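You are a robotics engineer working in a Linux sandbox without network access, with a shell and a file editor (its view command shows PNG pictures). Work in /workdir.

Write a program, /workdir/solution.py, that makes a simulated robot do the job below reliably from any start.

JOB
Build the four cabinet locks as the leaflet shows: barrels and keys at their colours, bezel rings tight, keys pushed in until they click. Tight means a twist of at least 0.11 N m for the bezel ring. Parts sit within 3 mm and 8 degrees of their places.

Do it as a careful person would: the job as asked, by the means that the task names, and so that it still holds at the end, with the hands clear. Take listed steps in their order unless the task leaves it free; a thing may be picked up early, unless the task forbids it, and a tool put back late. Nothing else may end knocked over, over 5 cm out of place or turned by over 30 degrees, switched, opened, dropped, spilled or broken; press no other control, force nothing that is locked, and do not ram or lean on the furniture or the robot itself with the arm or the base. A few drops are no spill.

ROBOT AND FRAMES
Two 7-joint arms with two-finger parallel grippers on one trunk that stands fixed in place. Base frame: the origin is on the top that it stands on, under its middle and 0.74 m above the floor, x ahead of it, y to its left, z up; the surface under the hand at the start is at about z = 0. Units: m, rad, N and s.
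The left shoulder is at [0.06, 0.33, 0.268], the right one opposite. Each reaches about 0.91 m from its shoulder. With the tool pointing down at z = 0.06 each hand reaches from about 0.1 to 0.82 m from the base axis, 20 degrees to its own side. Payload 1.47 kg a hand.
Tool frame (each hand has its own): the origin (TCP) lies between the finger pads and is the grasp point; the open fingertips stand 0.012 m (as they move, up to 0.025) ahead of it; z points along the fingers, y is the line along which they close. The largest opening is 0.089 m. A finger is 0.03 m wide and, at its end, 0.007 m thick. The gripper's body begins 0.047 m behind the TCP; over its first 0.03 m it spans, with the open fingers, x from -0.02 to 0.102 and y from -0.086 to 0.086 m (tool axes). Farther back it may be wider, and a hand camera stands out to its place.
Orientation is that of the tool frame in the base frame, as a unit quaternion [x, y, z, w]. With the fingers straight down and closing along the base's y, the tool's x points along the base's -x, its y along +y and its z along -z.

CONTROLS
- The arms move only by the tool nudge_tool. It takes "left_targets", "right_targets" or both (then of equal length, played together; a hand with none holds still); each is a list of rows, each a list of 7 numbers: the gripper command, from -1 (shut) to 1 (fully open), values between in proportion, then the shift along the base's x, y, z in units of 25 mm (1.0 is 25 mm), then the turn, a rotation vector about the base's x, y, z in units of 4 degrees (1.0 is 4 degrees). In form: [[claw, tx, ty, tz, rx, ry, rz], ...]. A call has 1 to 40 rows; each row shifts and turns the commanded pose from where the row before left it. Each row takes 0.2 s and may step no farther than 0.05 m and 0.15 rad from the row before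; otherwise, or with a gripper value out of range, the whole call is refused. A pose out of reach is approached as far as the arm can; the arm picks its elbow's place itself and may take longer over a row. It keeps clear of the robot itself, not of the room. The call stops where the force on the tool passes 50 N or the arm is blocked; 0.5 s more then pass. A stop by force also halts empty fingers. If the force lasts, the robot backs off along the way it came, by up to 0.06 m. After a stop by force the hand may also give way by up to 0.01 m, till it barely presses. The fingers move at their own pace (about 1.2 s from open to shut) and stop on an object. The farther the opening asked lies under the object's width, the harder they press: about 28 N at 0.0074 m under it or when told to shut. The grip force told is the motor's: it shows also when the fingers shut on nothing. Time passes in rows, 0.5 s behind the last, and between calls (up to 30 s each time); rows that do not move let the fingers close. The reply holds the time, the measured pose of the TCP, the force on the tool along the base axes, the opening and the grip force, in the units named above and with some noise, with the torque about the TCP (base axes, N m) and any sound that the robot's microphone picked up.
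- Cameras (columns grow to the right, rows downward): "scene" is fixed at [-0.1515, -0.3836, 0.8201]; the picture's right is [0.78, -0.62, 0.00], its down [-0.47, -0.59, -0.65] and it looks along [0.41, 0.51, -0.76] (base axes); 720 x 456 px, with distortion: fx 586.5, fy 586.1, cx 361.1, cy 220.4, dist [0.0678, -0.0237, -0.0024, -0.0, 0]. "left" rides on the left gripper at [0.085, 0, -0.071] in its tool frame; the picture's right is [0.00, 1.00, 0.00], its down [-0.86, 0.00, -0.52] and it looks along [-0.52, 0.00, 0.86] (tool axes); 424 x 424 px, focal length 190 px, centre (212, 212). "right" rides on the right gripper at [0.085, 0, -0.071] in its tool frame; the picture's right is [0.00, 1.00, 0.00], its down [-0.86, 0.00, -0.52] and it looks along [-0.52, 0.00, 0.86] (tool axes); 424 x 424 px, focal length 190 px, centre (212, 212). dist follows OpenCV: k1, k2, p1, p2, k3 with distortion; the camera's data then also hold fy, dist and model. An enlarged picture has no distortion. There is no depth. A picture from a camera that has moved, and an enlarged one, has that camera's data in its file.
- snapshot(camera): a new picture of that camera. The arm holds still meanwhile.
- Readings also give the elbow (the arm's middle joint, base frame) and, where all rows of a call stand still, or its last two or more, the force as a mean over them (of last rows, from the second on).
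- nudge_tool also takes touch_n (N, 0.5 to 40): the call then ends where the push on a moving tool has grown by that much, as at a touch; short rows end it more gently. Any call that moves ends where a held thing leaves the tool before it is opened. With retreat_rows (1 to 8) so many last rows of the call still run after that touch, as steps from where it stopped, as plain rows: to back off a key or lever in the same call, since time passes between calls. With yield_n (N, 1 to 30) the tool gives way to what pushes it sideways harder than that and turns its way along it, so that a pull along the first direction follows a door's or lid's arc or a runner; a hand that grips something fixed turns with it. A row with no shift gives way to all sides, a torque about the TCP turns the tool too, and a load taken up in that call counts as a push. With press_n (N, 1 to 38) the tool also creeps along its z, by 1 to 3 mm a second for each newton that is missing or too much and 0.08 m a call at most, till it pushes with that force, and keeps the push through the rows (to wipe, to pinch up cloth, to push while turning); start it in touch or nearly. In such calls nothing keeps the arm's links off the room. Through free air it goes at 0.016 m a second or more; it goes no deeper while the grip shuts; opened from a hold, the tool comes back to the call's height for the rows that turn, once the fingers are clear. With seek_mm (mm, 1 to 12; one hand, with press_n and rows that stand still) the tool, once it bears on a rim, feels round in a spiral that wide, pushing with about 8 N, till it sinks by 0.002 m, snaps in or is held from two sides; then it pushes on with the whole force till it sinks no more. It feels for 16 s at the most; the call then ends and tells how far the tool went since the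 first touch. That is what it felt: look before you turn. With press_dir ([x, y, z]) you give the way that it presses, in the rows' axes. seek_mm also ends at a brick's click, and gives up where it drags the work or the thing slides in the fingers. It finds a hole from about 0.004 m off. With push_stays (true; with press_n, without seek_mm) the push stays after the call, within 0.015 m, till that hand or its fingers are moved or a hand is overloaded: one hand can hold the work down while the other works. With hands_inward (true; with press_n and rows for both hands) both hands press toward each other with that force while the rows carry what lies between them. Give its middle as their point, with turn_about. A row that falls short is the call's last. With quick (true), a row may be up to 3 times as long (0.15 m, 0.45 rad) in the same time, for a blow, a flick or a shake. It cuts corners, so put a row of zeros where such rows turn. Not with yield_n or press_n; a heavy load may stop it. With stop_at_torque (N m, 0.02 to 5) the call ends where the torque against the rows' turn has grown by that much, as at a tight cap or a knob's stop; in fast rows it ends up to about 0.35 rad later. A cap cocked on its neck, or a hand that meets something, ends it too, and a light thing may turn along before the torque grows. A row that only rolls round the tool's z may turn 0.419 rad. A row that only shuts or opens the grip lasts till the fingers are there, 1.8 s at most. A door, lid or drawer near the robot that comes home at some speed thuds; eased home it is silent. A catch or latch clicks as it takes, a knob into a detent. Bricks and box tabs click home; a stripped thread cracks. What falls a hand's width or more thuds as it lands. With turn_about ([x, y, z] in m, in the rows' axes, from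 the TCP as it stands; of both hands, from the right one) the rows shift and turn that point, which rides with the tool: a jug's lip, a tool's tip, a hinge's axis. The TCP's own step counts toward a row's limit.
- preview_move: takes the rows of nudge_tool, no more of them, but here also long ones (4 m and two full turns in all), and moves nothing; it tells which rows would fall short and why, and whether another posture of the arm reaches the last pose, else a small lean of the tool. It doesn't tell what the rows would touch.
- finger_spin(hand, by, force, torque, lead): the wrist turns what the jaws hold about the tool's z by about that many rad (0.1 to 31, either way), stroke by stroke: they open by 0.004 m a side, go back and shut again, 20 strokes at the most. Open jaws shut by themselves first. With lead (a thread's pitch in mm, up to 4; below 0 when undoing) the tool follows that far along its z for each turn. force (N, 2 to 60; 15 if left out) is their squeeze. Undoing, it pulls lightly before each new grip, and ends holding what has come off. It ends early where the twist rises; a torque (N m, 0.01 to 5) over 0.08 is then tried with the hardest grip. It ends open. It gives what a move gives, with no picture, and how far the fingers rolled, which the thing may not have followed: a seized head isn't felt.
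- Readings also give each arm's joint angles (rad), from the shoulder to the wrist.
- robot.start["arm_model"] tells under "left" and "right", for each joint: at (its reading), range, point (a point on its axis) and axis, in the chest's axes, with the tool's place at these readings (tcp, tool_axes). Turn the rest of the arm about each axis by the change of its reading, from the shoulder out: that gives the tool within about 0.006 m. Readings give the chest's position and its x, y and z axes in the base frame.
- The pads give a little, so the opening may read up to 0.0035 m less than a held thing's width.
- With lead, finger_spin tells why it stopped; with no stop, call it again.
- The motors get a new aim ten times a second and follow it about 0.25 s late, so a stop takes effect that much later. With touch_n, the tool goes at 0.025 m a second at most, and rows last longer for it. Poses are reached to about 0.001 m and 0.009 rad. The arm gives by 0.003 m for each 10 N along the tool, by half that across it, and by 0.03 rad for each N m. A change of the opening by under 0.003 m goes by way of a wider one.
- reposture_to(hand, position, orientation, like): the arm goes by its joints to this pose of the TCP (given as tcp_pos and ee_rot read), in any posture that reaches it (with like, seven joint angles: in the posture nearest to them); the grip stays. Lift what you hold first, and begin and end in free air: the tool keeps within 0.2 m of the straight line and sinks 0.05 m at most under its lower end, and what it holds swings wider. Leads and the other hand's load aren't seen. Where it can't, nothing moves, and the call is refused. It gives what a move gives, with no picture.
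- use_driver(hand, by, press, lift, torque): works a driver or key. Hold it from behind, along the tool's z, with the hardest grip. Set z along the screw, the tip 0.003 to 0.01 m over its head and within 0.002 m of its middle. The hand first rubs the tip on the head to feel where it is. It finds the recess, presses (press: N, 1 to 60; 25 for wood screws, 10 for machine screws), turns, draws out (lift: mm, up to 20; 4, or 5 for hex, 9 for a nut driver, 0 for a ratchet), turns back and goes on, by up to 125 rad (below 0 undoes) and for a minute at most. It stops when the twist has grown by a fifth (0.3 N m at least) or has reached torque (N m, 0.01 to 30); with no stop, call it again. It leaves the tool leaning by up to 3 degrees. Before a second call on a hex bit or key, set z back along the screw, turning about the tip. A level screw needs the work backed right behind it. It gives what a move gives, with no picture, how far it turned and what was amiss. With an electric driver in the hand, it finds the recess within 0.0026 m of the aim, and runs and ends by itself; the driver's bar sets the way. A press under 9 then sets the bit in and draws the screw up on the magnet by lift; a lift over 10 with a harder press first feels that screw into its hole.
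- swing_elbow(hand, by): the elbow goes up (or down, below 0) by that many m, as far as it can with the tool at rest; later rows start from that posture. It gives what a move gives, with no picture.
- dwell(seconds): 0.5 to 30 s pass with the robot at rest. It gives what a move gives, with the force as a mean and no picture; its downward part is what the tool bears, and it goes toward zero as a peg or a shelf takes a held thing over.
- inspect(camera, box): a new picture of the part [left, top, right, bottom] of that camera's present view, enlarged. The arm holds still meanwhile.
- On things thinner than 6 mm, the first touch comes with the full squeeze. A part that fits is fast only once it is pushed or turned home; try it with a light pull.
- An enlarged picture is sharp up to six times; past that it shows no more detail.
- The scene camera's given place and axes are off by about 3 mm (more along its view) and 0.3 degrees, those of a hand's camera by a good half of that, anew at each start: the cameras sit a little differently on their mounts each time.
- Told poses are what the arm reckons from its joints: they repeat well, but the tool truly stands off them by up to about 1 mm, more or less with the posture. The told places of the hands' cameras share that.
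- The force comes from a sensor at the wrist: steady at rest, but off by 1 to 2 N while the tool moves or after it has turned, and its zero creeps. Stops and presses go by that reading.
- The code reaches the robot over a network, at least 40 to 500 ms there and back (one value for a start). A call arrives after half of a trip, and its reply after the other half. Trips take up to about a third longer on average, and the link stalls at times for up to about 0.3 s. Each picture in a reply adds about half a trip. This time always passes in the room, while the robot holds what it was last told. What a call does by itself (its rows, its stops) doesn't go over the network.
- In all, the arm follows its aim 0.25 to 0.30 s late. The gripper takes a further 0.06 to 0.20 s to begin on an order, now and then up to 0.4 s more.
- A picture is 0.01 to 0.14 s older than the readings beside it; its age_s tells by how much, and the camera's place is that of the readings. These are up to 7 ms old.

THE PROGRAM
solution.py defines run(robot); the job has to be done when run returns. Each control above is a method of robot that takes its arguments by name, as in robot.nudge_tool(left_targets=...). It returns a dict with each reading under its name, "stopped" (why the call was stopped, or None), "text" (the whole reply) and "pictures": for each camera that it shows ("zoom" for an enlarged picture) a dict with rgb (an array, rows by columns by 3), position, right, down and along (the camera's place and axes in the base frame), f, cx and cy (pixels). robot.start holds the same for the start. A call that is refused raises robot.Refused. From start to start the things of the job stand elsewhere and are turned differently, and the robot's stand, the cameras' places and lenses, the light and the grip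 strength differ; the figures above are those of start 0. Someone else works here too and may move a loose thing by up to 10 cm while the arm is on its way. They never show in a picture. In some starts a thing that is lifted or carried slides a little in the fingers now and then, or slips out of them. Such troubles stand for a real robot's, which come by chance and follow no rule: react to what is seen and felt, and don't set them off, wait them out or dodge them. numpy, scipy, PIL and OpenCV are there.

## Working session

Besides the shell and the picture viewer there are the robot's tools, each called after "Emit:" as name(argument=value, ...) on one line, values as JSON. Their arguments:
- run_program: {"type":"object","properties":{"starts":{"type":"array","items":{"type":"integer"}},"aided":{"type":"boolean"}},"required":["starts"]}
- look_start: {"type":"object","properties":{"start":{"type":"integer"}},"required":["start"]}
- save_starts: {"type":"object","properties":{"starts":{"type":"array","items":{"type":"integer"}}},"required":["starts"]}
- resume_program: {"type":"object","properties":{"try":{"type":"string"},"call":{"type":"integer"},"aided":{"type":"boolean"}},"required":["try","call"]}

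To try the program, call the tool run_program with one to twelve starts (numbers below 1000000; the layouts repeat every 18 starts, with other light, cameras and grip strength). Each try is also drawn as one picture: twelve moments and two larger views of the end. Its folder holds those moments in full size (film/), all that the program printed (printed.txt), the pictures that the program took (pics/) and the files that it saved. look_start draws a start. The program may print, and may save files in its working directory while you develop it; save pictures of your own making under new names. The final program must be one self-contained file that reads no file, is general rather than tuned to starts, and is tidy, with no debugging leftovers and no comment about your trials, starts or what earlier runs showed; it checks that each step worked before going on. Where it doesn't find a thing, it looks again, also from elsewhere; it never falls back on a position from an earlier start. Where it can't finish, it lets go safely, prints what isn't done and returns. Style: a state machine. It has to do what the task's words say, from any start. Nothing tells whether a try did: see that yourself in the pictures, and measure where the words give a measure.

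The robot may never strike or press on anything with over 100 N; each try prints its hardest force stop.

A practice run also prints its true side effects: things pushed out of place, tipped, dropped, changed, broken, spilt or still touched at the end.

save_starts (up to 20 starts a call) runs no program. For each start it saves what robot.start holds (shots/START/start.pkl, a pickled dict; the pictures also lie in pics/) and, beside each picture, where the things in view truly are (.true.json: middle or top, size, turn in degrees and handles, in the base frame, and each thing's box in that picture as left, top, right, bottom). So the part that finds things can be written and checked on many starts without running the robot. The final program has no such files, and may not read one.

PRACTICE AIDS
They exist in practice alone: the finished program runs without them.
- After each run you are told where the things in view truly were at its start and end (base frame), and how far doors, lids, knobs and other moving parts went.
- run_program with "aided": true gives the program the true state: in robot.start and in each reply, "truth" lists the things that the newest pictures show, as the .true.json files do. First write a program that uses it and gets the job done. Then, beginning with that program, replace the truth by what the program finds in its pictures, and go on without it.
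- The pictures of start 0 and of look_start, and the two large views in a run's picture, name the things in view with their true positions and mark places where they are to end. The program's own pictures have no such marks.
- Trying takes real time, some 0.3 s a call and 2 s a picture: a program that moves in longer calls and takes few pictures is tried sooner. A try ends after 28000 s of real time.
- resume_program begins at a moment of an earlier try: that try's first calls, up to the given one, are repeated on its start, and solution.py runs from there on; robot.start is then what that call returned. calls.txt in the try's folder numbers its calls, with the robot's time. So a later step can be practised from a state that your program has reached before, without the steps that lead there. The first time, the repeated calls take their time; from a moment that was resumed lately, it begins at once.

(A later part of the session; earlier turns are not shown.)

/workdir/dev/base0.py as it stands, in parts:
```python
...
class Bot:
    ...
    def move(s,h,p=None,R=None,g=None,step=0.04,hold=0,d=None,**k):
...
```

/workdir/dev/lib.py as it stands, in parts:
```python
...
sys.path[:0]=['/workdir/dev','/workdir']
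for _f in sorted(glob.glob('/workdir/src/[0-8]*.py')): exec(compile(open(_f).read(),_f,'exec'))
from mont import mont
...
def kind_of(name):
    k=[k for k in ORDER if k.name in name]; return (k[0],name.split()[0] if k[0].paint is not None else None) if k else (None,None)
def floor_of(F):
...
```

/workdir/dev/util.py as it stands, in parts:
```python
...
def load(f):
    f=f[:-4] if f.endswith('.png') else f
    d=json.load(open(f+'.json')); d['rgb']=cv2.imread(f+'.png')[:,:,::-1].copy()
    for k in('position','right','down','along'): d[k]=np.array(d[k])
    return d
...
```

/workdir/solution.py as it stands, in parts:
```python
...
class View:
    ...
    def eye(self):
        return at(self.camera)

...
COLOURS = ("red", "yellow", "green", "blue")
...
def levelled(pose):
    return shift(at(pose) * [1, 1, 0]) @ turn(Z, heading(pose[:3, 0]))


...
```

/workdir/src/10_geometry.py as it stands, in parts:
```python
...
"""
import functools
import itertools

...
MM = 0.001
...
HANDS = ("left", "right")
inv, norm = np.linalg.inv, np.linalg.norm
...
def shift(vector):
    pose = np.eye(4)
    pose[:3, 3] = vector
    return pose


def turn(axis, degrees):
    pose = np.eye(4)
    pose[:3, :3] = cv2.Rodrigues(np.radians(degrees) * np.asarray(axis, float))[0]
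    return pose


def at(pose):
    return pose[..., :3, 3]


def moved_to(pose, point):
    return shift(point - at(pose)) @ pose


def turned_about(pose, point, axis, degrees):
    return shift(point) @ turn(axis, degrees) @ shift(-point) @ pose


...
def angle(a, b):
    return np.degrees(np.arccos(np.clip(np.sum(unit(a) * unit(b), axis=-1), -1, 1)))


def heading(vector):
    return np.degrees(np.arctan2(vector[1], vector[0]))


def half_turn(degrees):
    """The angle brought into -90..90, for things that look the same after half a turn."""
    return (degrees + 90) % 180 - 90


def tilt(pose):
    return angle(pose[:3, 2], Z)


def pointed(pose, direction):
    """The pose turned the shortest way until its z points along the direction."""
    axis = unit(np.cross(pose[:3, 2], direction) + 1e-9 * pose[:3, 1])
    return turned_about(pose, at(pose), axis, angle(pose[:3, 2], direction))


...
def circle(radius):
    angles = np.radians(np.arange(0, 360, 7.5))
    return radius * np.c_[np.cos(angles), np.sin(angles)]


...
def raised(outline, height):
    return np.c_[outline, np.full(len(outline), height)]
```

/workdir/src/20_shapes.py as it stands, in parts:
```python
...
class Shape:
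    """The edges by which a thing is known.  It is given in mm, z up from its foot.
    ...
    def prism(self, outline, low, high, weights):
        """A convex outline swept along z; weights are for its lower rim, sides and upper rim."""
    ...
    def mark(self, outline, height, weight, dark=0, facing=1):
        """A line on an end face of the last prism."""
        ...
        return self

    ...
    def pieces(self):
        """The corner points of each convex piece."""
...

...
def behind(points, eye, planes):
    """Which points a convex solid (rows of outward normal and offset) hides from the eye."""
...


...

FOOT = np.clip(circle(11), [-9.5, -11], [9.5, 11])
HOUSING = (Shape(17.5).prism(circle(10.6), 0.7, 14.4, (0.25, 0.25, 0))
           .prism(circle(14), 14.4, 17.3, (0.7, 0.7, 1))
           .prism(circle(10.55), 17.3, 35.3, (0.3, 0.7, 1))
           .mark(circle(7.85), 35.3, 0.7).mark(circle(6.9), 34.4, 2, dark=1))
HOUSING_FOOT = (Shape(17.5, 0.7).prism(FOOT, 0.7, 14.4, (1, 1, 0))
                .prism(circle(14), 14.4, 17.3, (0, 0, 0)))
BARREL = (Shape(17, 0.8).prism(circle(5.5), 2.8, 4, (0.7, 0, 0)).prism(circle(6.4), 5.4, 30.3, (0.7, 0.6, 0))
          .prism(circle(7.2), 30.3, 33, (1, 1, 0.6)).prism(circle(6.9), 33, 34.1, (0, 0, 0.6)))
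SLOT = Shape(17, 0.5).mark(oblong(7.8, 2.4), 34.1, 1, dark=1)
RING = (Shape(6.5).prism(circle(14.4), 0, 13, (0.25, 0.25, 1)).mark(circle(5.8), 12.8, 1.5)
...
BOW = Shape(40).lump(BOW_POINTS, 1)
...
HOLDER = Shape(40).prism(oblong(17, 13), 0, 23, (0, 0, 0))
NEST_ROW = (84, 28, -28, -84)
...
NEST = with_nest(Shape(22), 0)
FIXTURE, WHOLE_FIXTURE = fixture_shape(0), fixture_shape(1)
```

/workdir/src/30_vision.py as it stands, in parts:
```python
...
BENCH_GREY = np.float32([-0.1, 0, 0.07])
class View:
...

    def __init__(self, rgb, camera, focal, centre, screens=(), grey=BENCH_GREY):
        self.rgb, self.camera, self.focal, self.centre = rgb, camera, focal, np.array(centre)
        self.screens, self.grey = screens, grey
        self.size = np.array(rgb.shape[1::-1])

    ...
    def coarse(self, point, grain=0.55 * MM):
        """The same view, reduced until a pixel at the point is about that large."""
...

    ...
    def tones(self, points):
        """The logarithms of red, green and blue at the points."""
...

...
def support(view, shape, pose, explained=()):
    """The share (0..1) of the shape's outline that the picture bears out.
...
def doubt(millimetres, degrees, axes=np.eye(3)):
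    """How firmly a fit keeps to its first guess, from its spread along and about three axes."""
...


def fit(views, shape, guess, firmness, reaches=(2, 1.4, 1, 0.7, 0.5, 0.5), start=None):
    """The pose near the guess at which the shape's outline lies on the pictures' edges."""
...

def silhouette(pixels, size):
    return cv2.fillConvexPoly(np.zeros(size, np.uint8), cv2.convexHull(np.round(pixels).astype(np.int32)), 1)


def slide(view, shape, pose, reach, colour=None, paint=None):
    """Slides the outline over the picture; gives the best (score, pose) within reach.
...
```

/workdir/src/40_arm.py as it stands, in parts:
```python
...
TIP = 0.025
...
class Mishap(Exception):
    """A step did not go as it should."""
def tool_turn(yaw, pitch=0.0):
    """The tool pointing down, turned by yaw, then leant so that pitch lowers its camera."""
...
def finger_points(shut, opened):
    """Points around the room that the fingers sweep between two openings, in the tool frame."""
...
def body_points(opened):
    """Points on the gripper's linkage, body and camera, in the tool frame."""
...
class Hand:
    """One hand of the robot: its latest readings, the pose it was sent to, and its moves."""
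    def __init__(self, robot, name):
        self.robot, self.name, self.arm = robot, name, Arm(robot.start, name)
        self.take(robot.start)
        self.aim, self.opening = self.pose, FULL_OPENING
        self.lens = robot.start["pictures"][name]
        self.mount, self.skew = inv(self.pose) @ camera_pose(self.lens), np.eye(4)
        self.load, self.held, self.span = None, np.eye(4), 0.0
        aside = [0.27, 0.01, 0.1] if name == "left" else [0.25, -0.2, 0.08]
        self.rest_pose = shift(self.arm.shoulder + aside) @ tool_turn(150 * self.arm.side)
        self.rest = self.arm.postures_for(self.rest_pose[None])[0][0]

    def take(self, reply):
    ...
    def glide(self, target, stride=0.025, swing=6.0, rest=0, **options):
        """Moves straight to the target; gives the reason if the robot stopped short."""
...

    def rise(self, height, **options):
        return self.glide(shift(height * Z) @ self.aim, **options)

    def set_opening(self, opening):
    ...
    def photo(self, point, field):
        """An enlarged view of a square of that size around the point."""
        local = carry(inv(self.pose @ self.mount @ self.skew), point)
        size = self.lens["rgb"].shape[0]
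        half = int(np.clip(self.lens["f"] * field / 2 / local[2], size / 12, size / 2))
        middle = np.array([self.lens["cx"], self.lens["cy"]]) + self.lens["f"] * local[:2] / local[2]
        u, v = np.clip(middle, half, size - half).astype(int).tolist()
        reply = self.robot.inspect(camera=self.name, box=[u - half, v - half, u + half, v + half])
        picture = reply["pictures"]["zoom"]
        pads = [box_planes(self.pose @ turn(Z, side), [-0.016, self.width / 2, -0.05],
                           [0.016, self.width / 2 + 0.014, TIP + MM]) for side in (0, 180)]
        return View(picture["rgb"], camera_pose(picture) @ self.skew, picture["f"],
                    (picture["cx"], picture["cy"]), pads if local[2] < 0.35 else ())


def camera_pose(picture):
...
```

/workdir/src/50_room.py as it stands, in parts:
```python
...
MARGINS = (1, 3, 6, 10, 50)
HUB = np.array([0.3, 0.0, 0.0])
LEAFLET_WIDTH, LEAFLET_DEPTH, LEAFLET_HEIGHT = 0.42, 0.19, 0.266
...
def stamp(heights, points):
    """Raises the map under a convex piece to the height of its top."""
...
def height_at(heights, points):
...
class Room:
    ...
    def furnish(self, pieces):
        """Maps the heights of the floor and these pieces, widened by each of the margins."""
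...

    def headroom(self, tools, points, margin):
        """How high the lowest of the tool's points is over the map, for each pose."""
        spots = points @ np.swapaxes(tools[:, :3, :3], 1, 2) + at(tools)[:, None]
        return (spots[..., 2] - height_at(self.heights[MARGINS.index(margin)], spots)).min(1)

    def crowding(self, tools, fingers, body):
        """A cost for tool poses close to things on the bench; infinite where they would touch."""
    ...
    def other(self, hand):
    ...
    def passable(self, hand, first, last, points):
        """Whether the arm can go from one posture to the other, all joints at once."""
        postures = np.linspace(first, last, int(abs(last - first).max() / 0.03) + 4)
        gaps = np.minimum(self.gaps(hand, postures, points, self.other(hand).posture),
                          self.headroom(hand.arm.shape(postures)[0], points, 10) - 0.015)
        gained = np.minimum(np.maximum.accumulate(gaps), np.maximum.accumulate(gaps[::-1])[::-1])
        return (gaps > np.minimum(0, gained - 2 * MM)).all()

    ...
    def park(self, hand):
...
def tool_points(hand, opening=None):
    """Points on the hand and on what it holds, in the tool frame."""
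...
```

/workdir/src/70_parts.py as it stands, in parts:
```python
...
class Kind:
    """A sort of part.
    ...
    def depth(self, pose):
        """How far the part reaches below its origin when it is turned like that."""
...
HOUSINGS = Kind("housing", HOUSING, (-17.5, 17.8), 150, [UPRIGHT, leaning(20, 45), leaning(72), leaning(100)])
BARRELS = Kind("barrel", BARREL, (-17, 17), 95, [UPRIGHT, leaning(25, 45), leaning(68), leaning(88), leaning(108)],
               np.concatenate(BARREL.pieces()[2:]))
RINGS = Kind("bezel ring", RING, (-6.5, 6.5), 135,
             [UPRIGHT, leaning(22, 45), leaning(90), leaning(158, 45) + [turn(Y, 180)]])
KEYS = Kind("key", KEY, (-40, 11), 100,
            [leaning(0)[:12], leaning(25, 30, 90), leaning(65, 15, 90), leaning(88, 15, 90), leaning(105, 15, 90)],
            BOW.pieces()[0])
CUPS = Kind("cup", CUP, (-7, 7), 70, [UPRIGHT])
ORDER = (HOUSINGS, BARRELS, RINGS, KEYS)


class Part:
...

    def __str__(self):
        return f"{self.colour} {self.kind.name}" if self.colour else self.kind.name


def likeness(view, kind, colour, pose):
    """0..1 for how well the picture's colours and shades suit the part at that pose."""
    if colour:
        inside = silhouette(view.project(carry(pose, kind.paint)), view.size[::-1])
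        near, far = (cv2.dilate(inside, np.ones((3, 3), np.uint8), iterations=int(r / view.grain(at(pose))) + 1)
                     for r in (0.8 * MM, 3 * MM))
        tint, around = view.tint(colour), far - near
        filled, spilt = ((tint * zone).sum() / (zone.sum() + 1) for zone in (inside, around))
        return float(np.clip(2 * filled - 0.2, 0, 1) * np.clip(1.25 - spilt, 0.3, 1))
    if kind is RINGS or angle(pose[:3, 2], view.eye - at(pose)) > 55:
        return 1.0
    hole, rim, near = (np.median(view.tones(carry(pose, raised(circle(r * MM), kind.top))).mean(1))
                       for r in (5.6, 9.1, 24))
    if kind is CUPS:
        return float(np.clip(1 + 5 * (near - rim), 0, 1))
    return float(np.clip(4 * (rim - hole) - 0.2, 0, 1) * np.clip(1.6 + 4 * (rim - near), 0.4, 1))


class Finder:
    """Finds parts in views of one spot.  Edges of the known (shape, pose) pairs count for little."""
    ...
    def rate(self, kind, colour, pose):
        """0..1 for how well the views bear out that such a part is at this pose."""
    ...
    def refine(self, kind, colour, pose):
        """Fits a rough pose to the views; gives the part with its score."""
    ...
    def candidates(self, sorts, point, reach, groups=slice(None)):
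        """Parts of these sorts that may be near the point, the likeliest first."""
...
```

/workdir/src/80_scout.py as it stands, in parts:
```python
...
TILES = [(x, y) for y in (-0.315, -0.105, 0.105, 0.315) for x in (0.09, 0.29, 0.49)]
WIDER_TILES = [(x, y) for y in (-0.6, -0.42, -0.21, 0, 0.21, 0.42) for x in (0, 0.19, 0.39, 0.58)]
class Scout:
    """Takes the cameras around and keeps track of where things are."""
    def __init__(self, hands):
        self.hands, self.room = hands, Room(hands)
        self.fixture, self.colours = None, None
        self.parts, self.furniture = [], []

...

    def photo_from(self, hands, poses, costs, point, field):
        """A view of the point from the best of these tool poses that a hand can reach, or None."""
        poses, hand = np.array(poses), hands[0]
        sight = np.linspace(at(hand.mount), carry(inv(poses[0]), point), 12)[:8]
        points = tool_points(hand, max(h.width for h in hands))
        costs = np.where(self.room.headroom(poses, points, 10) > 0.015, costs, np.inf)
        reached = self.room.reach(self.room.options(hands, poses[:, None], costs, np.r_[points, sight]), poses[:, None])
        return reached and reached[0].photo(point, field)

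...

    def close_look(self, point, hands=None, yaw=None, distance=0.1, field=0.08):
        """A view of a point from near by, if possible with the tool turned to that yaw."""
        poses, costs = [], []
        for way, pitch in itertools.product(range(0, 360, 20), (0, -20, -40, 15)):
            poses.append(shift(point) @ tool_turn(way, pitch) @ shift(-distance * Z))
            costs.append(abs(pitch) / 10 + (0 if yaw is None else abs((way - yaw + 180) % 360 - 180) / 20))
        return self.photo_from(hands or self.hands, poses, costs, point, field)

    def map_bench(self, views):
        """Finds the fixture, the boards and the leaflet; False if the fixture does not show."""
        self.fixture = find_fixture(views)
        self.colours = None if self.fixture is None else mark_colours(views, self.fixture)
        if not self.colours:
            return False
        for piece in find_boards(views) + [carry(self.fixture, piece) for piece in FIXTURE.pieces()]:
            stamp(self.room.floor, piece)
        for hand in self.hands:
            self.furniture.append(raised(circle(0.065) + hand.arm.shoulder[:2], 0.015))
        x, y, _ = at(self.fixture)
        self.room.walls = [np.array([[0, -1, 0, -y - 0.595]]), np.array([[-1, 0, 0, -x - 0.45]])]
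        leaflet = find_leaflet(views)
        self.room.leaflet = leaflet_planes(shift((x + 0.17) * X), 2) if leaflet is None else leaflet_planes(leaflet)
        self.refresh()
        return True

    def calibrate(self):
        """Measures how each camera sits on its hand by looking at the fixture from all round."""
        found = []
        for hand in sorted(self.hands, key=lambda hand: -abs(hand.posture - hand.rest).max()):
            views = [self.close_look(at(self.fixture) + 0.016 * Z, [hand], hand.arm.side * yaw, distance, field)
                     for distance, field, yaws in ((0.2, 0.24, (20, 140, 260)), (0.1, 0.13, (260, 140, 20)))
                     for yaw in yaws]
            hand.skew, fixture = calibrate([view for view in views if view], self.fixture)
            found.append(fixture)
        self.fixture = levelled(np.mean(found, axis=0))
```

View /tmp/m.png

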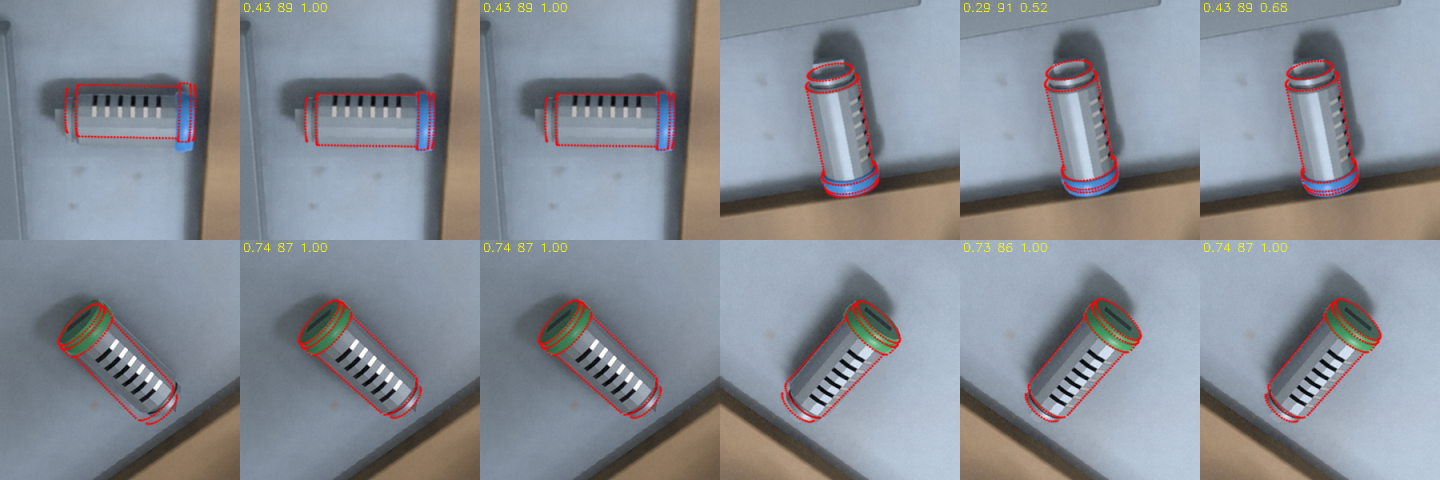

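```bash
cd /workdir && python - <<'EOF'
def edit(p,*pairs):
    p='/workdir/src/'+p; s=open(p).read()
    for a,b in pairs:
        assert a in s,(p,a); s=s.replace(a,b)
    open(p,'w').write(s)
edit('10_geometry.py',("import functools\n","import collections\nimport enum\nimport functools\n"),
 ("    return angle(pose[:3, 2], Z)","    return angle(pose[..., :3, 2], Z)"))
edit('20_shapes.py',('''HOUSING = (Shape(17.5).prism(circle(10.6), 0.7, 14.4, (0.25, 0.25, 0))
           .prism(circle(14), 14.4, 17.3, (0.7, 0.7, 1))
           .prism(circle(10.55), 17.3, 35.3, (0.3, 0.7, 1))
           .mark(circle(7.85), 35.3, 0.7).mark(circle(6.9), 34.4, 2, dark=1))
''','''HOUSING = with_bore(with_neck(Shape(17.5).prism(circle(10.6), 0.7, 14.4, (0.25, 0.25, 0))))
SEATED_HOUSING = with_bore(with_neck(Shape(17.5)))
'''),
('''BARREL = (Shape(17, 0.8).prism(circle(5.5), 2.8, 4, (0.7, 0, 0)).prism(circle(6.4), 5.4, 30.3, (0.7, 0.6, 0))
          .prism(circle(7.2), 30.3, 33, (1, 1, 0.6)).prism(circle(6.9), 33, 34.1, (0, 0, 0.6)))
''','''BARREL = with_cap(Shape(17, 0.8).prism(circle(5.5), 2.8, 4, (0.7, 0, 0)).prism(circle(6.4), 5.4, 30.3, (0.7, 0.6, 0)))
SEATED_BARREL = with_cap(with_neck(Shape(17), -5))
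'''),
("FOOT = np.clip",'''def with_neck(shape, foot=0):
    return (shape.prism(circle(14), foot + 14.4, foot + 17.3, (0.7, 0.7, 1))
            .prism(circle(10.55), foot + 17.3, foot + 35.3, (0.3, 0.7, 1)))


def with_bore(shape):
    return shape.mark(circle(7.85), 35.3, 0.7).mark(circle(6.9), 34.4, 2, dark=1)


def with_cap(shape):
    return shape.prism(circle(7.2), 30.3, 33, (1, 1, 0.6)).prism(circle(6.9), 33, 34.1, (0, 0, 0.6))


FOOT = np.clip'''))
edit('30_vision.py',("screens=(), grey=BENCH_GREY):","screens=(), grey=BENCH_GREY, owner=None):"),
 ("self.screens, self.grey = screens, grey","self.screens, self.grey, self.owner = screens, grey, owner"),
 ("def silhouette(",'''def fit_spin(view, shape, pose, play):
    """Turns the shape about its own z to where it suits the view best; gives (share, pose)."""
    firmness = doubt((play, play, 0.2), (0.3, 0.3, 8), pose[:3, :3])
    poses = [fit([view], shape, pose @ turn(Z, spin), firmness, (2 * play, play, 0.5)) for spin in range(-90, 90, 10)]
    best = max(poses, key=lambda pose: support(view, shape, pose))
    best = fit([view], shape, best, firmness, (0.5, 0.5, 0.4))
    return support(view, shape, best), best


def silhouette('''))
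edit('40_arm.py',("self.mount, self.skew = inv(self.pose) @ camera_pose(self.lens), np.eye(4)","self.mount, self.skew, self.grey = inv(self.pose) @ camera_pose(self.lens), np.eye(4), BENCH_GREY"),
 ("pads if local[2] < 0.35 else ())","pads if local[2] < 0.35 else (), self.grey, self)"),
 ('''    def rise(self, height, **options):
        return self.glide(shift(height * Z) @ self.aim, **options)
''','''    def move(self, *targets):
        """Moves through free air from one target to the next."""
        for target in targets:
            if self.glide(target):
                raise Mishap(f"the {self.name} hand was stopped: {self.stopped}")

    def feel(self, target, force, stride=2 * MM):
        """Moves down to the target until it meets that force; gives how far above it it stopped."""
        self.glide(target, stride, touch_n=force)
        return self.pose[2, 3] - target[2, 3]

    def screw(self, turns, pitch, **options):
        """Spins what is between the fingers along its thread; gives whether the twist rose as asked."""
        self.take(self.robot.finger_spin(hand=self.name, by=2 * np.pi * turns,
                                         lead=float(np.sign(turns)) * pitch / MM, **options))
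        self.aim, self.opening = self.pose, self.width
        return "rose to the torque" in self.text

    def holds(self):
        return abs(self.width - self.span) < 3 * MM
'''))
edit('50_room.py',('''    def headroom(self, tools, points, margin):''','''    def headroom(self, tools, points, margin, lowest=0.0):'''),
 ("        return (spots[..., 2] - height_at(self.heights[MARGINS.index(margin)], spots)).min(1)","        return (spots[..., 2] - np.maximum(lowest, height_at(self.heights[MARGINS.index(margin)], spots))).min(1)"),
 ("points, 10) - 0.015)","points, 10, 0.04) - 0.015)"))
edit('70_parts.py',("np.clip(2 * filled - 0.2","np.clip(2.5 * filled - 0.2"),
 ('''ORDER = (HOUSINGS, BARRELS, RINGS, KEYS)
''','''HOLDERS = Kind("key holder", HOLDER, (-40, -17), 1, [])
NESTS = Kind("nest", NEST, (-12, 0), 100, [])
SEATED_HOUSINGS = Kind("housing", SEATED_HOUSING, (-17.5, 17.8), 150, [])
SEATED_BARRELS = Kind("barrel", SEATED_BARREL, (-17, 17), 150, [], BARRELS.paint)
SEATED_KEYS = Kind("key", BOW, (-40, 11), 50, [], KEYS.paint)
SORTS = [(HOUSINGS, None), (RINGS, None)] + list(itertools.product((BARRELS, KEYS), COLOURS))
'''))
s=open('/workdir/src/80_scout.py').read()
a=s.index('        self.parts, self.furniture = [], []'); b=s.index('    def photo_from')
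s=s[:a]+'''        self.parts, self.fixed = [], []

    def refresh(self, *without):
        """Brings the room's map up to date, leaving out some parts."""
        self.room.furnish([piece for part in self.parts + self.fixed if part not in without for piece in part.pieces()])

    def finder(self, views):
        known = [(part.kind.shape, part.pose) for part in self.parts + self.fixed]
        return Finder(views, self.room.floor, [(WHOLE_FIXTURE, self.fixture)] + known)

'''+s[b:]
a=s.index('    def close_look'); b=s.index('    def map_bench')
s=s[:a]+'''    def overviews(self, spots):
        return [view for view in map(self.overview, spots) if view]

    def close_look(self, point, unlike=(), hands=None, yaw=None, distance=0.1, field=0.08):
        """A view of a point from near by: from another side than those views, or with that yaw of the tool."""
        poses, costs = [], []
        for way, pitch in itertools.product(range(0, 360, 20), (0, -20, -40, -55, 15)):
            poses.append(shift(point) @ tool_turn(way, pitch) @ shift(-distance * Z))
            sight = at(poses[-1] @ self.hands[0].mount) - point
            costs.append(abs(pitch) / 10 + (0 if yaw is None else abs((way - yaw + 180) % 360 - 180) / 20)
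                         + sum(max(0, 35 - angle(sight, view.eye - point)) / 3 for view in unlike))
        return self.photo_from(hands or self.hands, poses, costs, point, field)

'''+s[b:]
s=s.replace('''            self.furniture.append(raised(circle(0.065) + hand.arm.shoulder[:2], 0.015))''','''            stamp(self.room.floor, raised(circle(0.065) + hand.arm.shoulder[:2], 0.015))''')
s=s.replace('''np.array([[-1, 0, 0, -x - 0.45]])]''','''np.array([[-1, 0, 0, -x - 0.45]]),
                           np.array([[0, 1, 0, y - 0.62], [0, 0, 1, LEAFLET_HEIGHT]])]''')
a=s.index('    def calibrate')
s=s[:a]+'''    def calibrate(self, earlier):
        """Measures each camera's seat and colour cast on the fixture, and corrects the earlier views."""
        found = []
        plate = carry(self.fixture, np.array(list(itertools.product((-12, 0, 12, 22), (-56, 0, 56), [10]))) * MM)
        for hand in sorted(self.hands, key=lambda hand: -abs(hand.posture - hand.rest).max()):
            views = [self.close_look(at(self.fixture) + 0.016 * Z, (), [hand], hand.arm.side * yaw, distance, field)
                     for distance, field, yaws in ((0.2, 0.24, (20, 140, 260)), (0.1, 0.13, (260, 140, 20)))
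                     for yaw in yaws]
            views = [view for view in views if view]
            if not views:
                raise Mishap(f"the {hand.name} camera could not be brought over the fixture")
            skew, fixture = calibrate(views, self.fixture)
            hand.skew, hand.grey = hand.skew @ skew, np.median([view.tones(plate) for view in views], (0, 1))
            found.append(fixture)
            for view in earlier:
                if view.owner is hand:
                    view.camera, view.grey = view.camera @ skew, hand.grey
        self.fixture = levelled(np.mean(found, axis=0))

    def sightings(self, views, sorts, groups, least):
        """What may be parts of these sorts in views from above, the likeliest first."""
        found = [part for view in views for part in self.finder([view]).sightings(sorts, groups)
                 if part.score > least and not behind(at(part.pose)[None], view.eye, self.room.leaflet)[0]]
        return sorted(found, key=lambda part: -part.score)

    def find_cups(self, views):
        for cup in self.sightings(views, [(CUPS, None)], slice(1), 0.5):
            if height_at(self.room.floor, at(cup.pose)) > 0 and not cup.among(self.fixed):
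                self.fixed.append(Part(CUPS, None, shift(at(cup.pose))))
        self.refresh()

    def examine(self, point):
        """Looks at a spot from two sides and notes the part that is there, if any."""
        views = []
        for least in (0.27, 0.36):
            views += filter(None, [self.close_look(point, views)])
            found = [part for part in self.finder(views).candidates(SORTS, point, 0.02) if part.score > least
                     and not part.among(self.parts) and (len(views) < 2 or self.borne(part))]
            if not found:
                return
            point = at(found[0].pose)
        self.note(found[0])

    def borne(self, part):
        """Whether the part rests on something, and neither floats nor sinks into the bench."""
        return -0.006 < part.level() < height_at(self.room.heights[-2], at(part.pose)) + 0.006

    def note(self, part):
        """Adds a loose part; one that stands on a level surface is set straight on it."""
        axis, surface = part.pose[:3, 2], height_at(self.room.floor, at(part.pose))
        if part.kind is not KEYS:
            part.pose = shift(at(part.pose)) @ turn(Z, heading(axis)) @ turn(Y, tilt(part.pose))
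        if tilt(part.pose) < 5 or tilt(part.pose) > 175:
            part.pose = pointed(part.pose, Z * np.sign(axis[2]))
            if abs(part.level() - surface) < 3 * MM:
                part.pose = shift((surface - part.level()) * Z) @ part.pose
            if part.kind is KEYS and part.level() < 0.014 and not part.among(self.fixed):
                self.fixed.append(Part(HOLDERS, None, part.pose))
        if part.kind is HOUSINGS:
            self.fixed = [thing for thing in self.fixed if thing.kind is not CUPS or not part.among([thing])]
        self.parts.append(part)
        self.refresh()

    def forget(self, part):
        self.parts = [other for other in self.parts if other is not part]
        self.refresh()

    def missing(self, wanted):
        return list(collections.Counter(wanted) - collections.Counter(part.sort for part in self.parts))

    def hunt(self, views, wanted):
        """Examines what looks like a wanted part in these views; gives whether all are now known."""
        for groups, least in ((slice(1), 0.42), (slice(None), 0.25)):
            tried, missing = [], self.missing(wanted)
            for part in self.sightings(views, missing, groups, least):
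                missing = self.missing(wanted)
                in_vain = [other for other in tried if not other.among(self.parts)]
                if part.sort in missing and not part.among(self.parts + tried) and len(in_vain) < 3 + len(views) / 2:
                    tried.append(part)
                    self.examine(at(part.pose))
        return not self.missing(wanted)


'''
open('/workdir/src/80_scout.py','w').write(s)
edit('70_parts.py',('''    def __str__(self):''','''    def level(self):
        """The height of its lowest point."""
        return self.pose[2, 3] - self.kind.depth(self.pose)

    def among(self, others):
        """Whether it takes up the same place as one of the others."""
        return any(norm((at(self.pose) - at(other.pose))[:2]) < 0.013 for other in others)

    def __str__(self):'''))
EOF
cat > src/85_grasps.py <<'EOF'
# ---------------------------------------------------------------------------- grasps

AROUND = range(0, 360, 15)
PLAY = 0.009

# A way to hold a part: the tool's turns about its axis, and in mm the width between the pads,
# the height of the held spot on the axis and how far that should lie behind the fingertips.
Grip = collections.namedtuple("Grip", "spins width height depth cost")
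GRIPS = {HOUSINGS: [Grip(AROUND, 21, 16, 14, 0), Grip(AROUND, 28, -1.5, 8, 5)],
         BARRELS: [Grip(AROUND, 14.4, 14.7, 10, 0), Grip(AROUND, 12.8, 0, 8, 5)],
         RINGS: [Grip(AROUND, 28.6, 4.5, 8, 0), Grip(AROUND, 28.6, -4.5, 8, 3)],
         KEYS: [Grip((0, 180), 6.2, 7, 14, 0), Grip((90, 270), 23.2, 0, 8, 6)]}


def pad_spots(grip):
    """Where on the pads the part may be held, as (cost, point in the tool frame), the best first."""
    spots = [(0.2 * abs(depth - grip.depth) + 0.1 * abs(side) + 0.3 * max(0, 5 - min(depth, 15 - abs(side))) ** 2,
              np.array([side * MM, 0, TIP - depth * MM]))
             for side in (0, -6, 6, -10, 10, -13, 13) for depth in (1.2, 3, 5, 6.5, 8, 10, 14)]
    return sorted(spots, key=lambda spot: spot[0])


def grasps(room, part, pitches):
    """For each way of turning the tool, its best pose on the part; also the widths and costs."""
    tools, widths, costs = [], [], []
    points = np.concatenate(part.pieces())
    for grip in GRIPS[part.kind]:
        width = grip.width * MM
        fingers, body = finger_points(width, width + PLAY), body_points(width + PLAY)
        turns = np.array([part.pose @ shift(grip.height * MM * Z) @ tool_turn(spin, pitch)
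                          for spin in grip.spins for pitch in pitches])
        turns = turns[tilt(turns) > 118]
        best, cost = turns.copy(), np.full(len(turns), np.inf)
        for spot_cost, spot in pad_spots(grip):
            index = np.flatnonzero(cost > spot_cost)
            poses = turns[index] @ shift(-spot)
            x, y, z = np.moveaxis((points - at(poses)[:, None]) @ poses[:, :3, :3], 2, 0)
            clear = ~((abs(y) > width / 2 + 0.5 * MM) & (abs(x) < 0.017) & (z < TIP + 2 * MM)).any(1)
            index, poses = index[clear], poses[clear]
            total = spot_cost + room.crowding(poses, fingers, body)
            better = total < cost[index]
            best[index[better]], cost[index[better]] = poses[better], total[better]
        tools.append(best)
        widths.append(np.full(len(best), width))
        costs.append(cost + grip.cost + (180 - tilt(best)) / 20 + angle(-best[:, :3, 2], part.pose[:3, 2]) / 18
                     + 5 * abs(best[:, 2, 1]))
    return np.concatenate(tools), np.concatenate(widths), np.concatenate(costs)


def approach(tools, clearance):
    """The way to each tool pose: a pose from which the camera sees the spot, one straight above, itself."""
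    hover, near = tools.copy(), tools.copy()
    near[..., 2, 3] += clearance
    hover[..., :3, 3] += (clearance + 0.035) * (Z - tools[..., :3, 2] * [1, 1, 0])
    return np.stack([hover, near, tools], -3)


def shortfall(room, tools, span):
    """How far above these poses the tool has to stop, so that its fingers can open."""
    return np.maximum(0, 1.5 * MM - room.headroom(tools, finger_points(span, span + PLAY), 1))


def release_costs(room, tools, span, slack):
    """A cost for letting go at each of these tool poses, or at most slack above it."""
    short, tools = shortfall(room, tools, span), tools.copy()
    tools[:, 2, 3] += short
    return (room.crowding(tools, finger_points(span, span + PLAY), body_points(span + PLAY))
            + np.where(short > slack, np.inf, short / 0.01))


def free_spots(room, near):
    """Some spots on the bare bench, in easy reach, with room for the fingers all round."""
    spots = raised(np.array(list(itertools.product(np.arange(0.17, 0.46, 0.02), np.arange(-0.4, 0.41, 0.02)))), 0)
    heights = room.heights[MARGINS.index(10)]
    free = (height_at(heights, spots[:, None] + raised(circle(0.009), 0)) == 0).all(1)
    free &= (height_at(heights, spots[:, None] + raised(circle(0.026), 0)) < 0.012).all(1)
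    free &= (spots @ room.leaflet[:, :3].T - room.leaflet[:, 3]).max(1) > 0.05
    for hand in room.hands:
        free &= norm((spots - hand.arm.shoulder)[:, :2], axis=1) > 0.27
    chosen = []
    for spot in sorted(spots[free], key=lambda spot: norm(spot - HUB) + 0.5 * norm(spot - near)):
        if all(norm(spot - other) > 0.05 for other in chosen):
            chosen.append(spot)
    return chosen[:10]


def measure_load(hand):
    """Looks at how the part sits in the fingers; gives whether its turn about its axis is known."""
    part, guess, axes = hand.load, hand.pose @ hand.held, hand.pose[:3, :3]
    if not hand.holds():
        raise Mishap(f"the {part} is no longer in the fingers")
    view, shape = hand.photo(carry(guess, Z * (part.kind.foot + part.kind.top) / 2), 0.07), part.kind.shape
    pose = fit([view], shape, guess, doubt((0.8, 0.5, 0.3), (0.5, 1, 1), axes))
    loose, pads = doubt((2, 0.5, 6), (0.7, 8, 1), axes), carry(hand.pose, (TIP - 0.006) * Z)
    slid = [fit([view.coarse(pads, 0.35 * MM)], shape, guess, loose, (2.5, 1.8, 1.2),
                shift(-drop * MM * Z) @ turned_about(guess, pads, axes[:, 1], swing))
            for drop in (0, 3, 6, 9) for swing in (0, -10, 10)]
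    slid = fit([view], shape, guess, loose, (1, 0.7, 0.5), max(slid, key=lambda pose: support(view, shape, pose)))
    if support(view, shape, slid) > support(view, shape, pose) + 0.08:
        pose = slid
    share = float(part.kind is KEYS)
    slant = angle(pose[:3, 2], view.eye - at(pose))
    if part.kind is HOUSINGS and 25 < slant < 70 or part.kind is BARRELS and slant < 70:
        share, spun = fit_spin(view, HOUSING_FOOT if part.kind is HOUSINGS else SLOT, pose, 0.5)
        pose = pose @ turn(Z, heading((inv(pose) @ spun)[:3, 0]))
    hand.held = inv(hand.pose) @ pose
    return share > 0.3


def sight(hand, part, reach):
    """Where the hand's camera, from its present pose, sees a part whose height is known; also the view."""
    view, shape = hand.photo(at(part.pose), 0.08), part.kind.shape
    firmness = doubt((4, 4, 0.1), (0.3, 0.3, 3))
    rough = slide(view.coarse(at(part.pose)), shape, part.pose, reach, part.colour, part.kind.paint)[1]
    poses = [fit([view], shape, start, firmness) for start in (part.pose, rough)]
    seen = [Part(*part.sort, pose, Finder([view], None).rate(*part.sort, pose)) for pose in poses]
    return max(seen, key=lambda part: part.score), view


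EOF
cat > src/90_job.py <<'EOF'
# ---------------------------------------------------------------------------- the job

THREAD_PITCH, TIGHT_TORQUE = 1 * MM, 0.17
SLOT_LEAD = 3  # Tightening a ring turns its lock back by about this many degrees, the play in the nest.
TRIES_PER_STEP = 8

# A step of the leaflet.  Heights of the part's origin: where it is set down and where it ends.
# entry: how far above its seat it meets the lock; slack: how far above it it may be let go;
# force: the push (N) with which it is set in; built: its kind once it is in.
Step = collections.namedtuple("Step", "kind seat end entry slack force built")
STEPS = (Step(HOUSINGS, 0.0275, 0.0275, 0.012, 0.005, 7, SEATED_HOUSINGS),
         Step(BARRELS, 0.032, 0.032, 0.0303, 0.019, 4, SEATED_BARRELS),
         Step(RINGS, 0.0485, 0.0445, 0.007, 0.002, 4, RINGS),
         Step(KEYS, 0.064, 0.064, 0.027, 0.016, 13, SEATED_KEYS))


class Lock:
    """One nest of the fixture and what has been built in it."""

    def __init__(self, colour, base):
        self.colour, self.base = colour, base
        self.stack = [Part(NESTS, None, base @ shift(NEST.origin * MM * Z))]
        self.failures, self.trouble = 0, None

    done = property(lambda self: len(self.stack) - 1)
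    step = property(lambda self: STEPS[self.done])
    open = property(lambda self: self.done < len(STEPS) and self.failures < TRIES_PER_STEP)

    def needs(self):
        """The sorts of the parts that it still lacks, in their order."""
        return [(step.kind, None if step.kind.paint is None else self.colour) for step in STEPS[self.done:]]

    def place(self, height):
        """The pose of its next part at that height."""
        return self.base @ shift(height * Z) @ turn(Z, SLOT_LEAD * (self.step.kind is BARRELS))

    def hindered_by(self, part):
        """Whether a loose part stands where the fingers go when they set in the next one."""
        points = carry(inv(self.base), np.concatenate(part.pieces()))
        top = self.stack[-1].pose[2, 3] + self.stack[-1].kind.top
        return ((norm(points[:, :2], axis=1) < 0.033) & (points[:, 2] > top + 3 * MM)).any()


class State(enum.Enum):
    SURVEY = enum.auto()
    CHOOSE = enum.auto()
    SEARCH = enum.auto()
    PICK = enum.auto()
    SET_ASIDE = enum.auto()
    CARRY = enum.auto()
    INSERT = enum.auto()
    TURN_BARREL = enum.auto()
    TIGHTEN = enum.auto()
    CHECK = enum.auto()
    RECOVER = enum.auto()
    FINISH = enum.auto()
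    DONE = enum.auto()


class Job:
    """The state machine.  Each state is the method of its name, which returns the next state."""

    def __init__(self, robot):
        self.robot = robot
        self.hands = [Hand(robot, name) for name in HANDS]
        self.scout = Scout(self.hands)
        self.room = self.scout.room
        self.locks, self.tried = [], []
        self.hand, self.lock, self.part, self.last_seen = self.hands[0], None, None, HUB
        self.mishaps = 0

    def run(self):
        state = State.SURVEY
        while state is not State.DONE:
            try:
                state = getattr(self, state.name.lower())()
            except (Mishap, self.robot.Refused) as trouble:
                state = self.after(trouble)

    def after(self, trouble):
        self.mishaps += 1
        if self.lock:
            self.lock.failures, self.lock.trouble = self.lock.failures + 1, str(trouble)
        return State.RECOVER if self.mishaps < (60 if self.locks else 3) else State.FINISH

    # States

    def survey(self):
        """Maps the bench, calibrates the cameras and finds the parts."""
        scout = self.scout
        for hand in self.hands:
            hand.set_opening(0.03)
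        views = scout.overviews(TILES)
        if not scout.map_bench(views):
            views += scout.overviews(WIDER_TILES)
            if not scout.map_bench(views):
                raise Mishap("the fixture was not found")
        scout.calibrate(views)
        self.locks = [Lock(colour, scout.fixture @ shift(y * MM * Y)) for colour, y in zip(scout.colours, NEST_ROW)]
        scout.find_cups(views)
        scout.hunt(views, self.wanted())
        return State.CHOOSE

    def choose(self):
        """Takes the next step in the leaflet's order and the part for it, or a part that is in its way."""
        locks = [lock for lock in self.locks if lock.open]
        if not locks:
            return State.FINISH
        parts = self.scout.parts
        self.lock = lock = min(locks, key=lambda lock: (lock.done, any(map(lock.hindered_by, parts))))
        fitting = [part for part in parts if part.sort == lock.needs()[0]]
        if not fitting:
            return State.SEARCH
        self.part = min(list(filter(lock.hindered_by, parts)) or fitting,
                        key=lambda part: min(norm(at(part.pose) - at(other.base)) for other in self.locks))
        return State.PICK

    def search(self):
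        """Looks for missing parts: where one was last seen, then over ever more of the bench."""
        scout = self.scout
        for spots in ([self.last_seen], TILES, WIDER_TILES):
            if not scout.missing(self.wanted()) or scout.hunt(scout.overviews(spots), self.wanted()):
                return State.CHOOSE
        if not any(part.sort == self.lock.needs()[0] for part in scout.parts):
            self.lock.failures += TRIES_PER_STEP // 2
            self.lock.trouble = f"the {self.lock.step.kind.name} was not found"
        return State.CHOOSE

    def pick(self):
        """Comes over the part, sees that it is still there, grips it and lifts it."""
        part, room = self.part, self.room
        self.last_seen = at(part.pose)
        grasp, width = self.reach_grasp(part)
        hand = self.hand
        hand.set_opening(width + PLAY)
        seen = sight(hand, part, 0.004)[0]
        if seen.score < 0.55 * part.score:
            raise Mishap(f"the {part} is not where it was")
        grasp = seen.pose @ inv(part.pose) @ grasp
        hover, near, _ = approach(grasp, 0.04)
        self.tried.append(grasp)
        hand.move(near)
        if hand.feel(grasp, 4, 4 * MM) > 3 * MM:
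            raise Mishap(f"the fingers met something above the {part}")
        if hand.stopped:
            hand.move(shift(1.5 * MM * Z) @ hand.aim)
        hand.set_opening(0)
        hand.span, hand.held = width, inv(hand.pose) @ seen.pose
        hand.held[1, 3] = 0
        if not hand.holds():
            raise Mishap(f"the fingers missed the {part}")
        hand.load = part
        self.scout.forget(part)
        hand.move(near, hover)
        self.tried.pop()
        return State.CARRY if part.sort == self.lock.needs()[0] else State.SET_ASIDE

    def set_aside(self):
        """Stands the held part on a free spot, from where it can be taken with a plain grasp."""
        hand = self.hand
        measure_load(hand)
        chains, costs = self.ways_aside(hand.load, hand.held, hand.span)
        hover, near, goal = chains[self.reach([hand], chains, costs, "a free spot")]
        self.tried.append(goal)
        hand.move(near)
        if hand.feel(shift(-3 * MM * Z) @ goal, 3) > 0.014 and hand.load.kind is not KEYS:
            raise Mishap("the free spot was taken")
        self.tried.pop()
        self.release(hover)
        self.scout.examine(self.last_seen)
        return State.SEARCH

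    def carry(self):
        """Brings the held part over its lock, turned as it has to go in."""
        hand = self.hand
        turn_known = measure_load(hand)
        chains, costs = self.ways_in(hand.held, hand.span, turn_known)
        if self.room.reach(self.room.options([hand], chains, costs, tool_points(hand)), chains):
            return State.INSERT
        return State.SET_ASIDE

    def insert(self):
        """Lines the held part up with the lock as the camera sees both, and feels it in."""
        hand, lock, step = self.hand, self.lock, self.lock.step
        measure_load(hand)
        seat, upright = self.sight_seat(), pointed(hand.aim @ hand.held, Z)
        twist = half_turn(heading(seat[:3, 0]) - heading(upright[:3, 0]))
        if step.kind is not RINGS and abs(twist) < 30:
            upright = upright @ turn(Z, twist)
        seat = moved_to(upright, at(seat))
        short = shortfall(self.room, (seat @ inv(hand.held))[None], hand.span)[0]
        for x, y, spin in PROBES[step.kind]:
            goal = seat @ shift([x * MM, y * MM, 0]) @ turn(Z, spin) @ inv(hand.held)
            above = shift((step.entry + 4 * MM) * Z) @ goal
            hand.move(above)
            hand.feel(shift((short or -3 * MM) * Z) @ goal, step.force)
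            if not hand.holds():
                raise Mishap(f"the {hand.load} left the fingers")
            if hand.pose[2, 3] - goal[2, 3] < step.slack + MM:
                break
            hand.move(above)
        else:
            raise Mishap(f"the {hand.load} did not go in")
        self.release(approach(goal, step.entry + 0.02)[0])
        return State.TIGHTEN if step.kind is RINGS else State.CHECK

    def turn_barrel(self):
        """Takes the seated barrel by its cap and turns its slot to where the leaflet has it."""
        barrel = Part(SEATED_BARRELS, self.lock.colour, self.lock.place(self.lock.step.seat))
        barrel, view, (hover, near, grasp) = self.come_over(barrel, 0.0145, 0.0144)
        hand = self.hand
        slot = fit_spin(view, SLOT, barrel.pose, 0.8)[1]
        twist = half_turn(heading(self.lock.place(0)[:3, 0]) - heading(slot[:3, 0]))
        hand.set_opening(0.018)
        hand.move(near @ turn(Z, twist / 2))
        hand.feel(shift(-3 * MM * Z) @ grasp @ turn(Z, twist / 2), 3, MM)
        hand.move(shift(1.2 * MM * Z) @ hand.aim)
        hand.set_opening(0)
        hand.glide(hand.aim @ turn(Z, -twist), stop_at_torque=0.08)
        self.release(hover @ turn(Z, -twist / 2))
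        return State.CHECK

    def tighten(self):
        """Sees that the ring sits on its housing, and screws it down until it is tight."""
        ring = Part(RINGS, None, self.lock.place(self.lock.step.seat))
        _, _, (hover, near, grasp) = self.come_over(ring, -0.0035, 0.0286)
        hand = self.hand
        hand.move(near)
        if hand.feel(grasp, 4, 4 * MM) > 2 * MM:
            raise Mishap("the fingers met something above the bezel ring")
        tight = any(hand.screw(4, THREAD_PITCH, torque=TIGHT_TORQUE) for _ in range(2))
        hand.move(moved_to(hand.aim, at(hover)))
        if not tight:
            raise Mishap("the bezel ring did not get tight")
        return State.CHECK

    def check(self):
        """Looks from two sides at whether the part sits as it should."""
        lock, step = self.lock, self.lock.step
        place, colour = lock.place(step.end), lock.needs()[0][1]
        views = [self.hand.photo(at(place), 0.08)]
        views += filter(None, [self.scout.close_look(at(place), views)])
        seen = Finder(views, None).refine(step.built, colour, place)
        error = inv(place) @ seen.pose
        if seen.score < 0.35 or abs(at(error)).max() > 2.7 * MM or tilt(error) > 7:
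            raise Mishap(f"the {seen} does not sit in its place")
        if step.kind is BARRELS:
            slot = max((fit_spin(view, SLOT, seen.pose, 0.8) for view in views), key=lambda found: found[0])[1]
            if abs(half_turn(heading((inv(place) @ slot)[:3, 0]))) > 4:
                lock.failures, lock.trouble = lock.failures + 1, "the barrel's slot is not straight"
                return State.TURN_BARREL if lock.open else State.CHOOSE
        lock.stack.append(Part(step.built, colour, place))
        lock.failures = 0
        self.scout.fixed.append(lock.stack[-1])
        self.scout.refresh()
        return State.CHOOSE

    def recover(self):
        """Backs off after a mishap; goes on with the part if it is still held, else looks for it."""
        hand = self.hand
        if hand.load and not hand.holds():
            hand.load, self.last_seen = None, carry(hand.pose, TIP * Z) * [1, 1, 0] + 0.02 * Z
        if not hand.load and not hand.opening:
            hand.set_opening(hand.width + PLAY)
        for low in self.hands:
            if low.pose[2, 3] < 0.14:
                low.glide(moved_to(low.aim, at(low.aim) * [1, 1, 0] + 0.15 * Z), touch_n=15)
        if hand.load:
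            going_on = self.lock.open and hand.load.sort == self.lock.needs()[0]
            return State.CARRY if going_on and (self.lock.failures % 2 or hand.load.kind is KEYS) else State.SET_ASIDE
        if not self.locks:
            return State.SURVEY
        self.scout.forget(self.part)
        self.scout.examine(self.last_seen)
        return State.SEARCH if self.lock else State.CHOOSE

    def finish(self):
        """Takes the hands away and tells what is not done."""
        for hand in self.hands:
            try:
                if hand.load:
                    hand.feel(moved_to(hand.aim, at(hand.aim) * [1, 1, 0]), 3, 4 * MM)
                    self.release(shift(0.1 * Z) @ hand.aim)
                self.room.park(hand)
            except (Mishap, self.robot.Refused) as trouble:
                print(f"The {hand.name} hand could not be taken away: {trouble}")
        if not self.locks:
            print("Not done: no lock is built, as the fixture could not be surveyed.")
        for lock in self.locks:
            if lock.needs():
                lacking = ", ".join(kind.name for kind, _ in lock.needs())
                print(f"Not done: the {lock.colour} lock lacks its {lacking} ({lock.trouble or 'not begun'}).")
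        return State.DONE

    # What the states share

    def wanted(self):
        return [sort for lock in self.locks if lock.open for sort in lock.needs()]

    def shunned(self, tools):
        """A cost for tool poses like those at which something has gone wrong before."""
        return sum(4.0 * ((norm(at(tools) - at(tried), axis=1) < 0.02) & (angle(tools[:, :3, 0], tried[:3, 0]) < 40))
                   for tried in self.tried)

    def reach(self, hands, chains, costs, what, suits=lambda hand, index, posture: True):
        """Brings one of the hands to the start of one of the chains of poses; gives its number."""
        options = self.room.options(hands, chains, costs, tool_points(hands[0], 0.04))
        reached = self.room.reach((option for option in options if suits(*option)), chains)
        if not reached:
            raise Mishap(f"no hand can reach {what}")
        self.hand = reached[0]
        return reached[1]

    def reach_grasp(self, part):
        """Brings a hand over a grasp from which the part can be set down; gives its pose and width."""
        self.scout.refresh(part)
        plain = grasps(self.room, part, [0])
        options = self.room.options(self.hands, approach(plain[0], 0.04), np.where(plain[2] < 6, plain[2], np.inf),
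                                    tool_points(self.hand, 0.04))
        tools, widths, costs = plain if any(options) else grasps(self.room, part, range(-150, 151, 15))
        self.scout.refresh()

        def suits(hand, index, _):
            held, span = inv(tools[index]) @ part.pose, widths[index]
            if tilt(held) > 175:
                return True
            ways = [self.ways_in(held, span, part.kind is KEYS)] if part.sort == self.lock.needs()[0] else []
            ways += [self.ways_aside(part, held, span)] if part.kind is not KEYS or not ways else []
            return any(any(self.room.options([hand], *way, tool_points(hand, span + PLAY))) for way in ways)

        index = self.reach(self.hands, approach(tools, 0.04), costs + self.shunned(tools), f"the {part}", suits)
        return tools[index], widths[index]

    def ways_in(self, held, span, turn_known):
        """Chains of tool poses that set a part held like that into the lock, and their costs."""
        step = self.lock.step
        tools = np.array([self.lock.place(step.seat) @ turn(Z, spin) @ inv(held) for spin in AROUND])
        astray = {HOUSINGS: np.inf, BARRELS: 8, RINGS: 0, KEYS: np.inf}[step.kind]
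        costs = np.where(turn_known & (np.array(AROUND) % 180 == 0), 0, astray)
        return approach(tools, step.entry + 0.01), costs + release_costs(self.room, tools, span, step.slack)

    def ways_aside(self, part, held, span):
        """Chains of tool poses that set a part down: upright, or on its side if it is held upside down."""
        axis = held[:3, 2]
        pitch = np.degrees(np.arctan2(-axis[0], -axis[2]))
        if abs(pitch) < 100:
            resting = pointed(tool_turn(0, pitch) @ held, Z)
        else:
            resting = tool_turn(0, pitch - 90 * np.sign(pitch)) @ held
        if part.kind is KEYS:
            places = [thing.pose @ turn(Z, spin) for thing in self.scout.fixed for spin in (0, 180)
                      if thing.kind is HOLDERS and not thing.among(self.scout.parts)]
        else:
            places = [shift(spot + part.kind.depth(resting) * Z) @ turn(Z, spin) @ moved_to(resting, np.zeros(3))
                      for spot in free_spots(self.room, at(part.pose)) for spin in AROUND[::2]]
        tools = np.reshape(places, (-1, 4, 4)) @ inv(held)
        return approach(tools, 0.04), release_costs(self.room, tools, span, MM) + self.shunned(tools)

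    def sight_seat(self):
        """The pose in which the next part has to be set down, as the hand's camera sees the lock."""
        lock = self.lock
        below, view = sight(self.hand, lock.stack[-1], 0.004)
        if below.score < 0.3:
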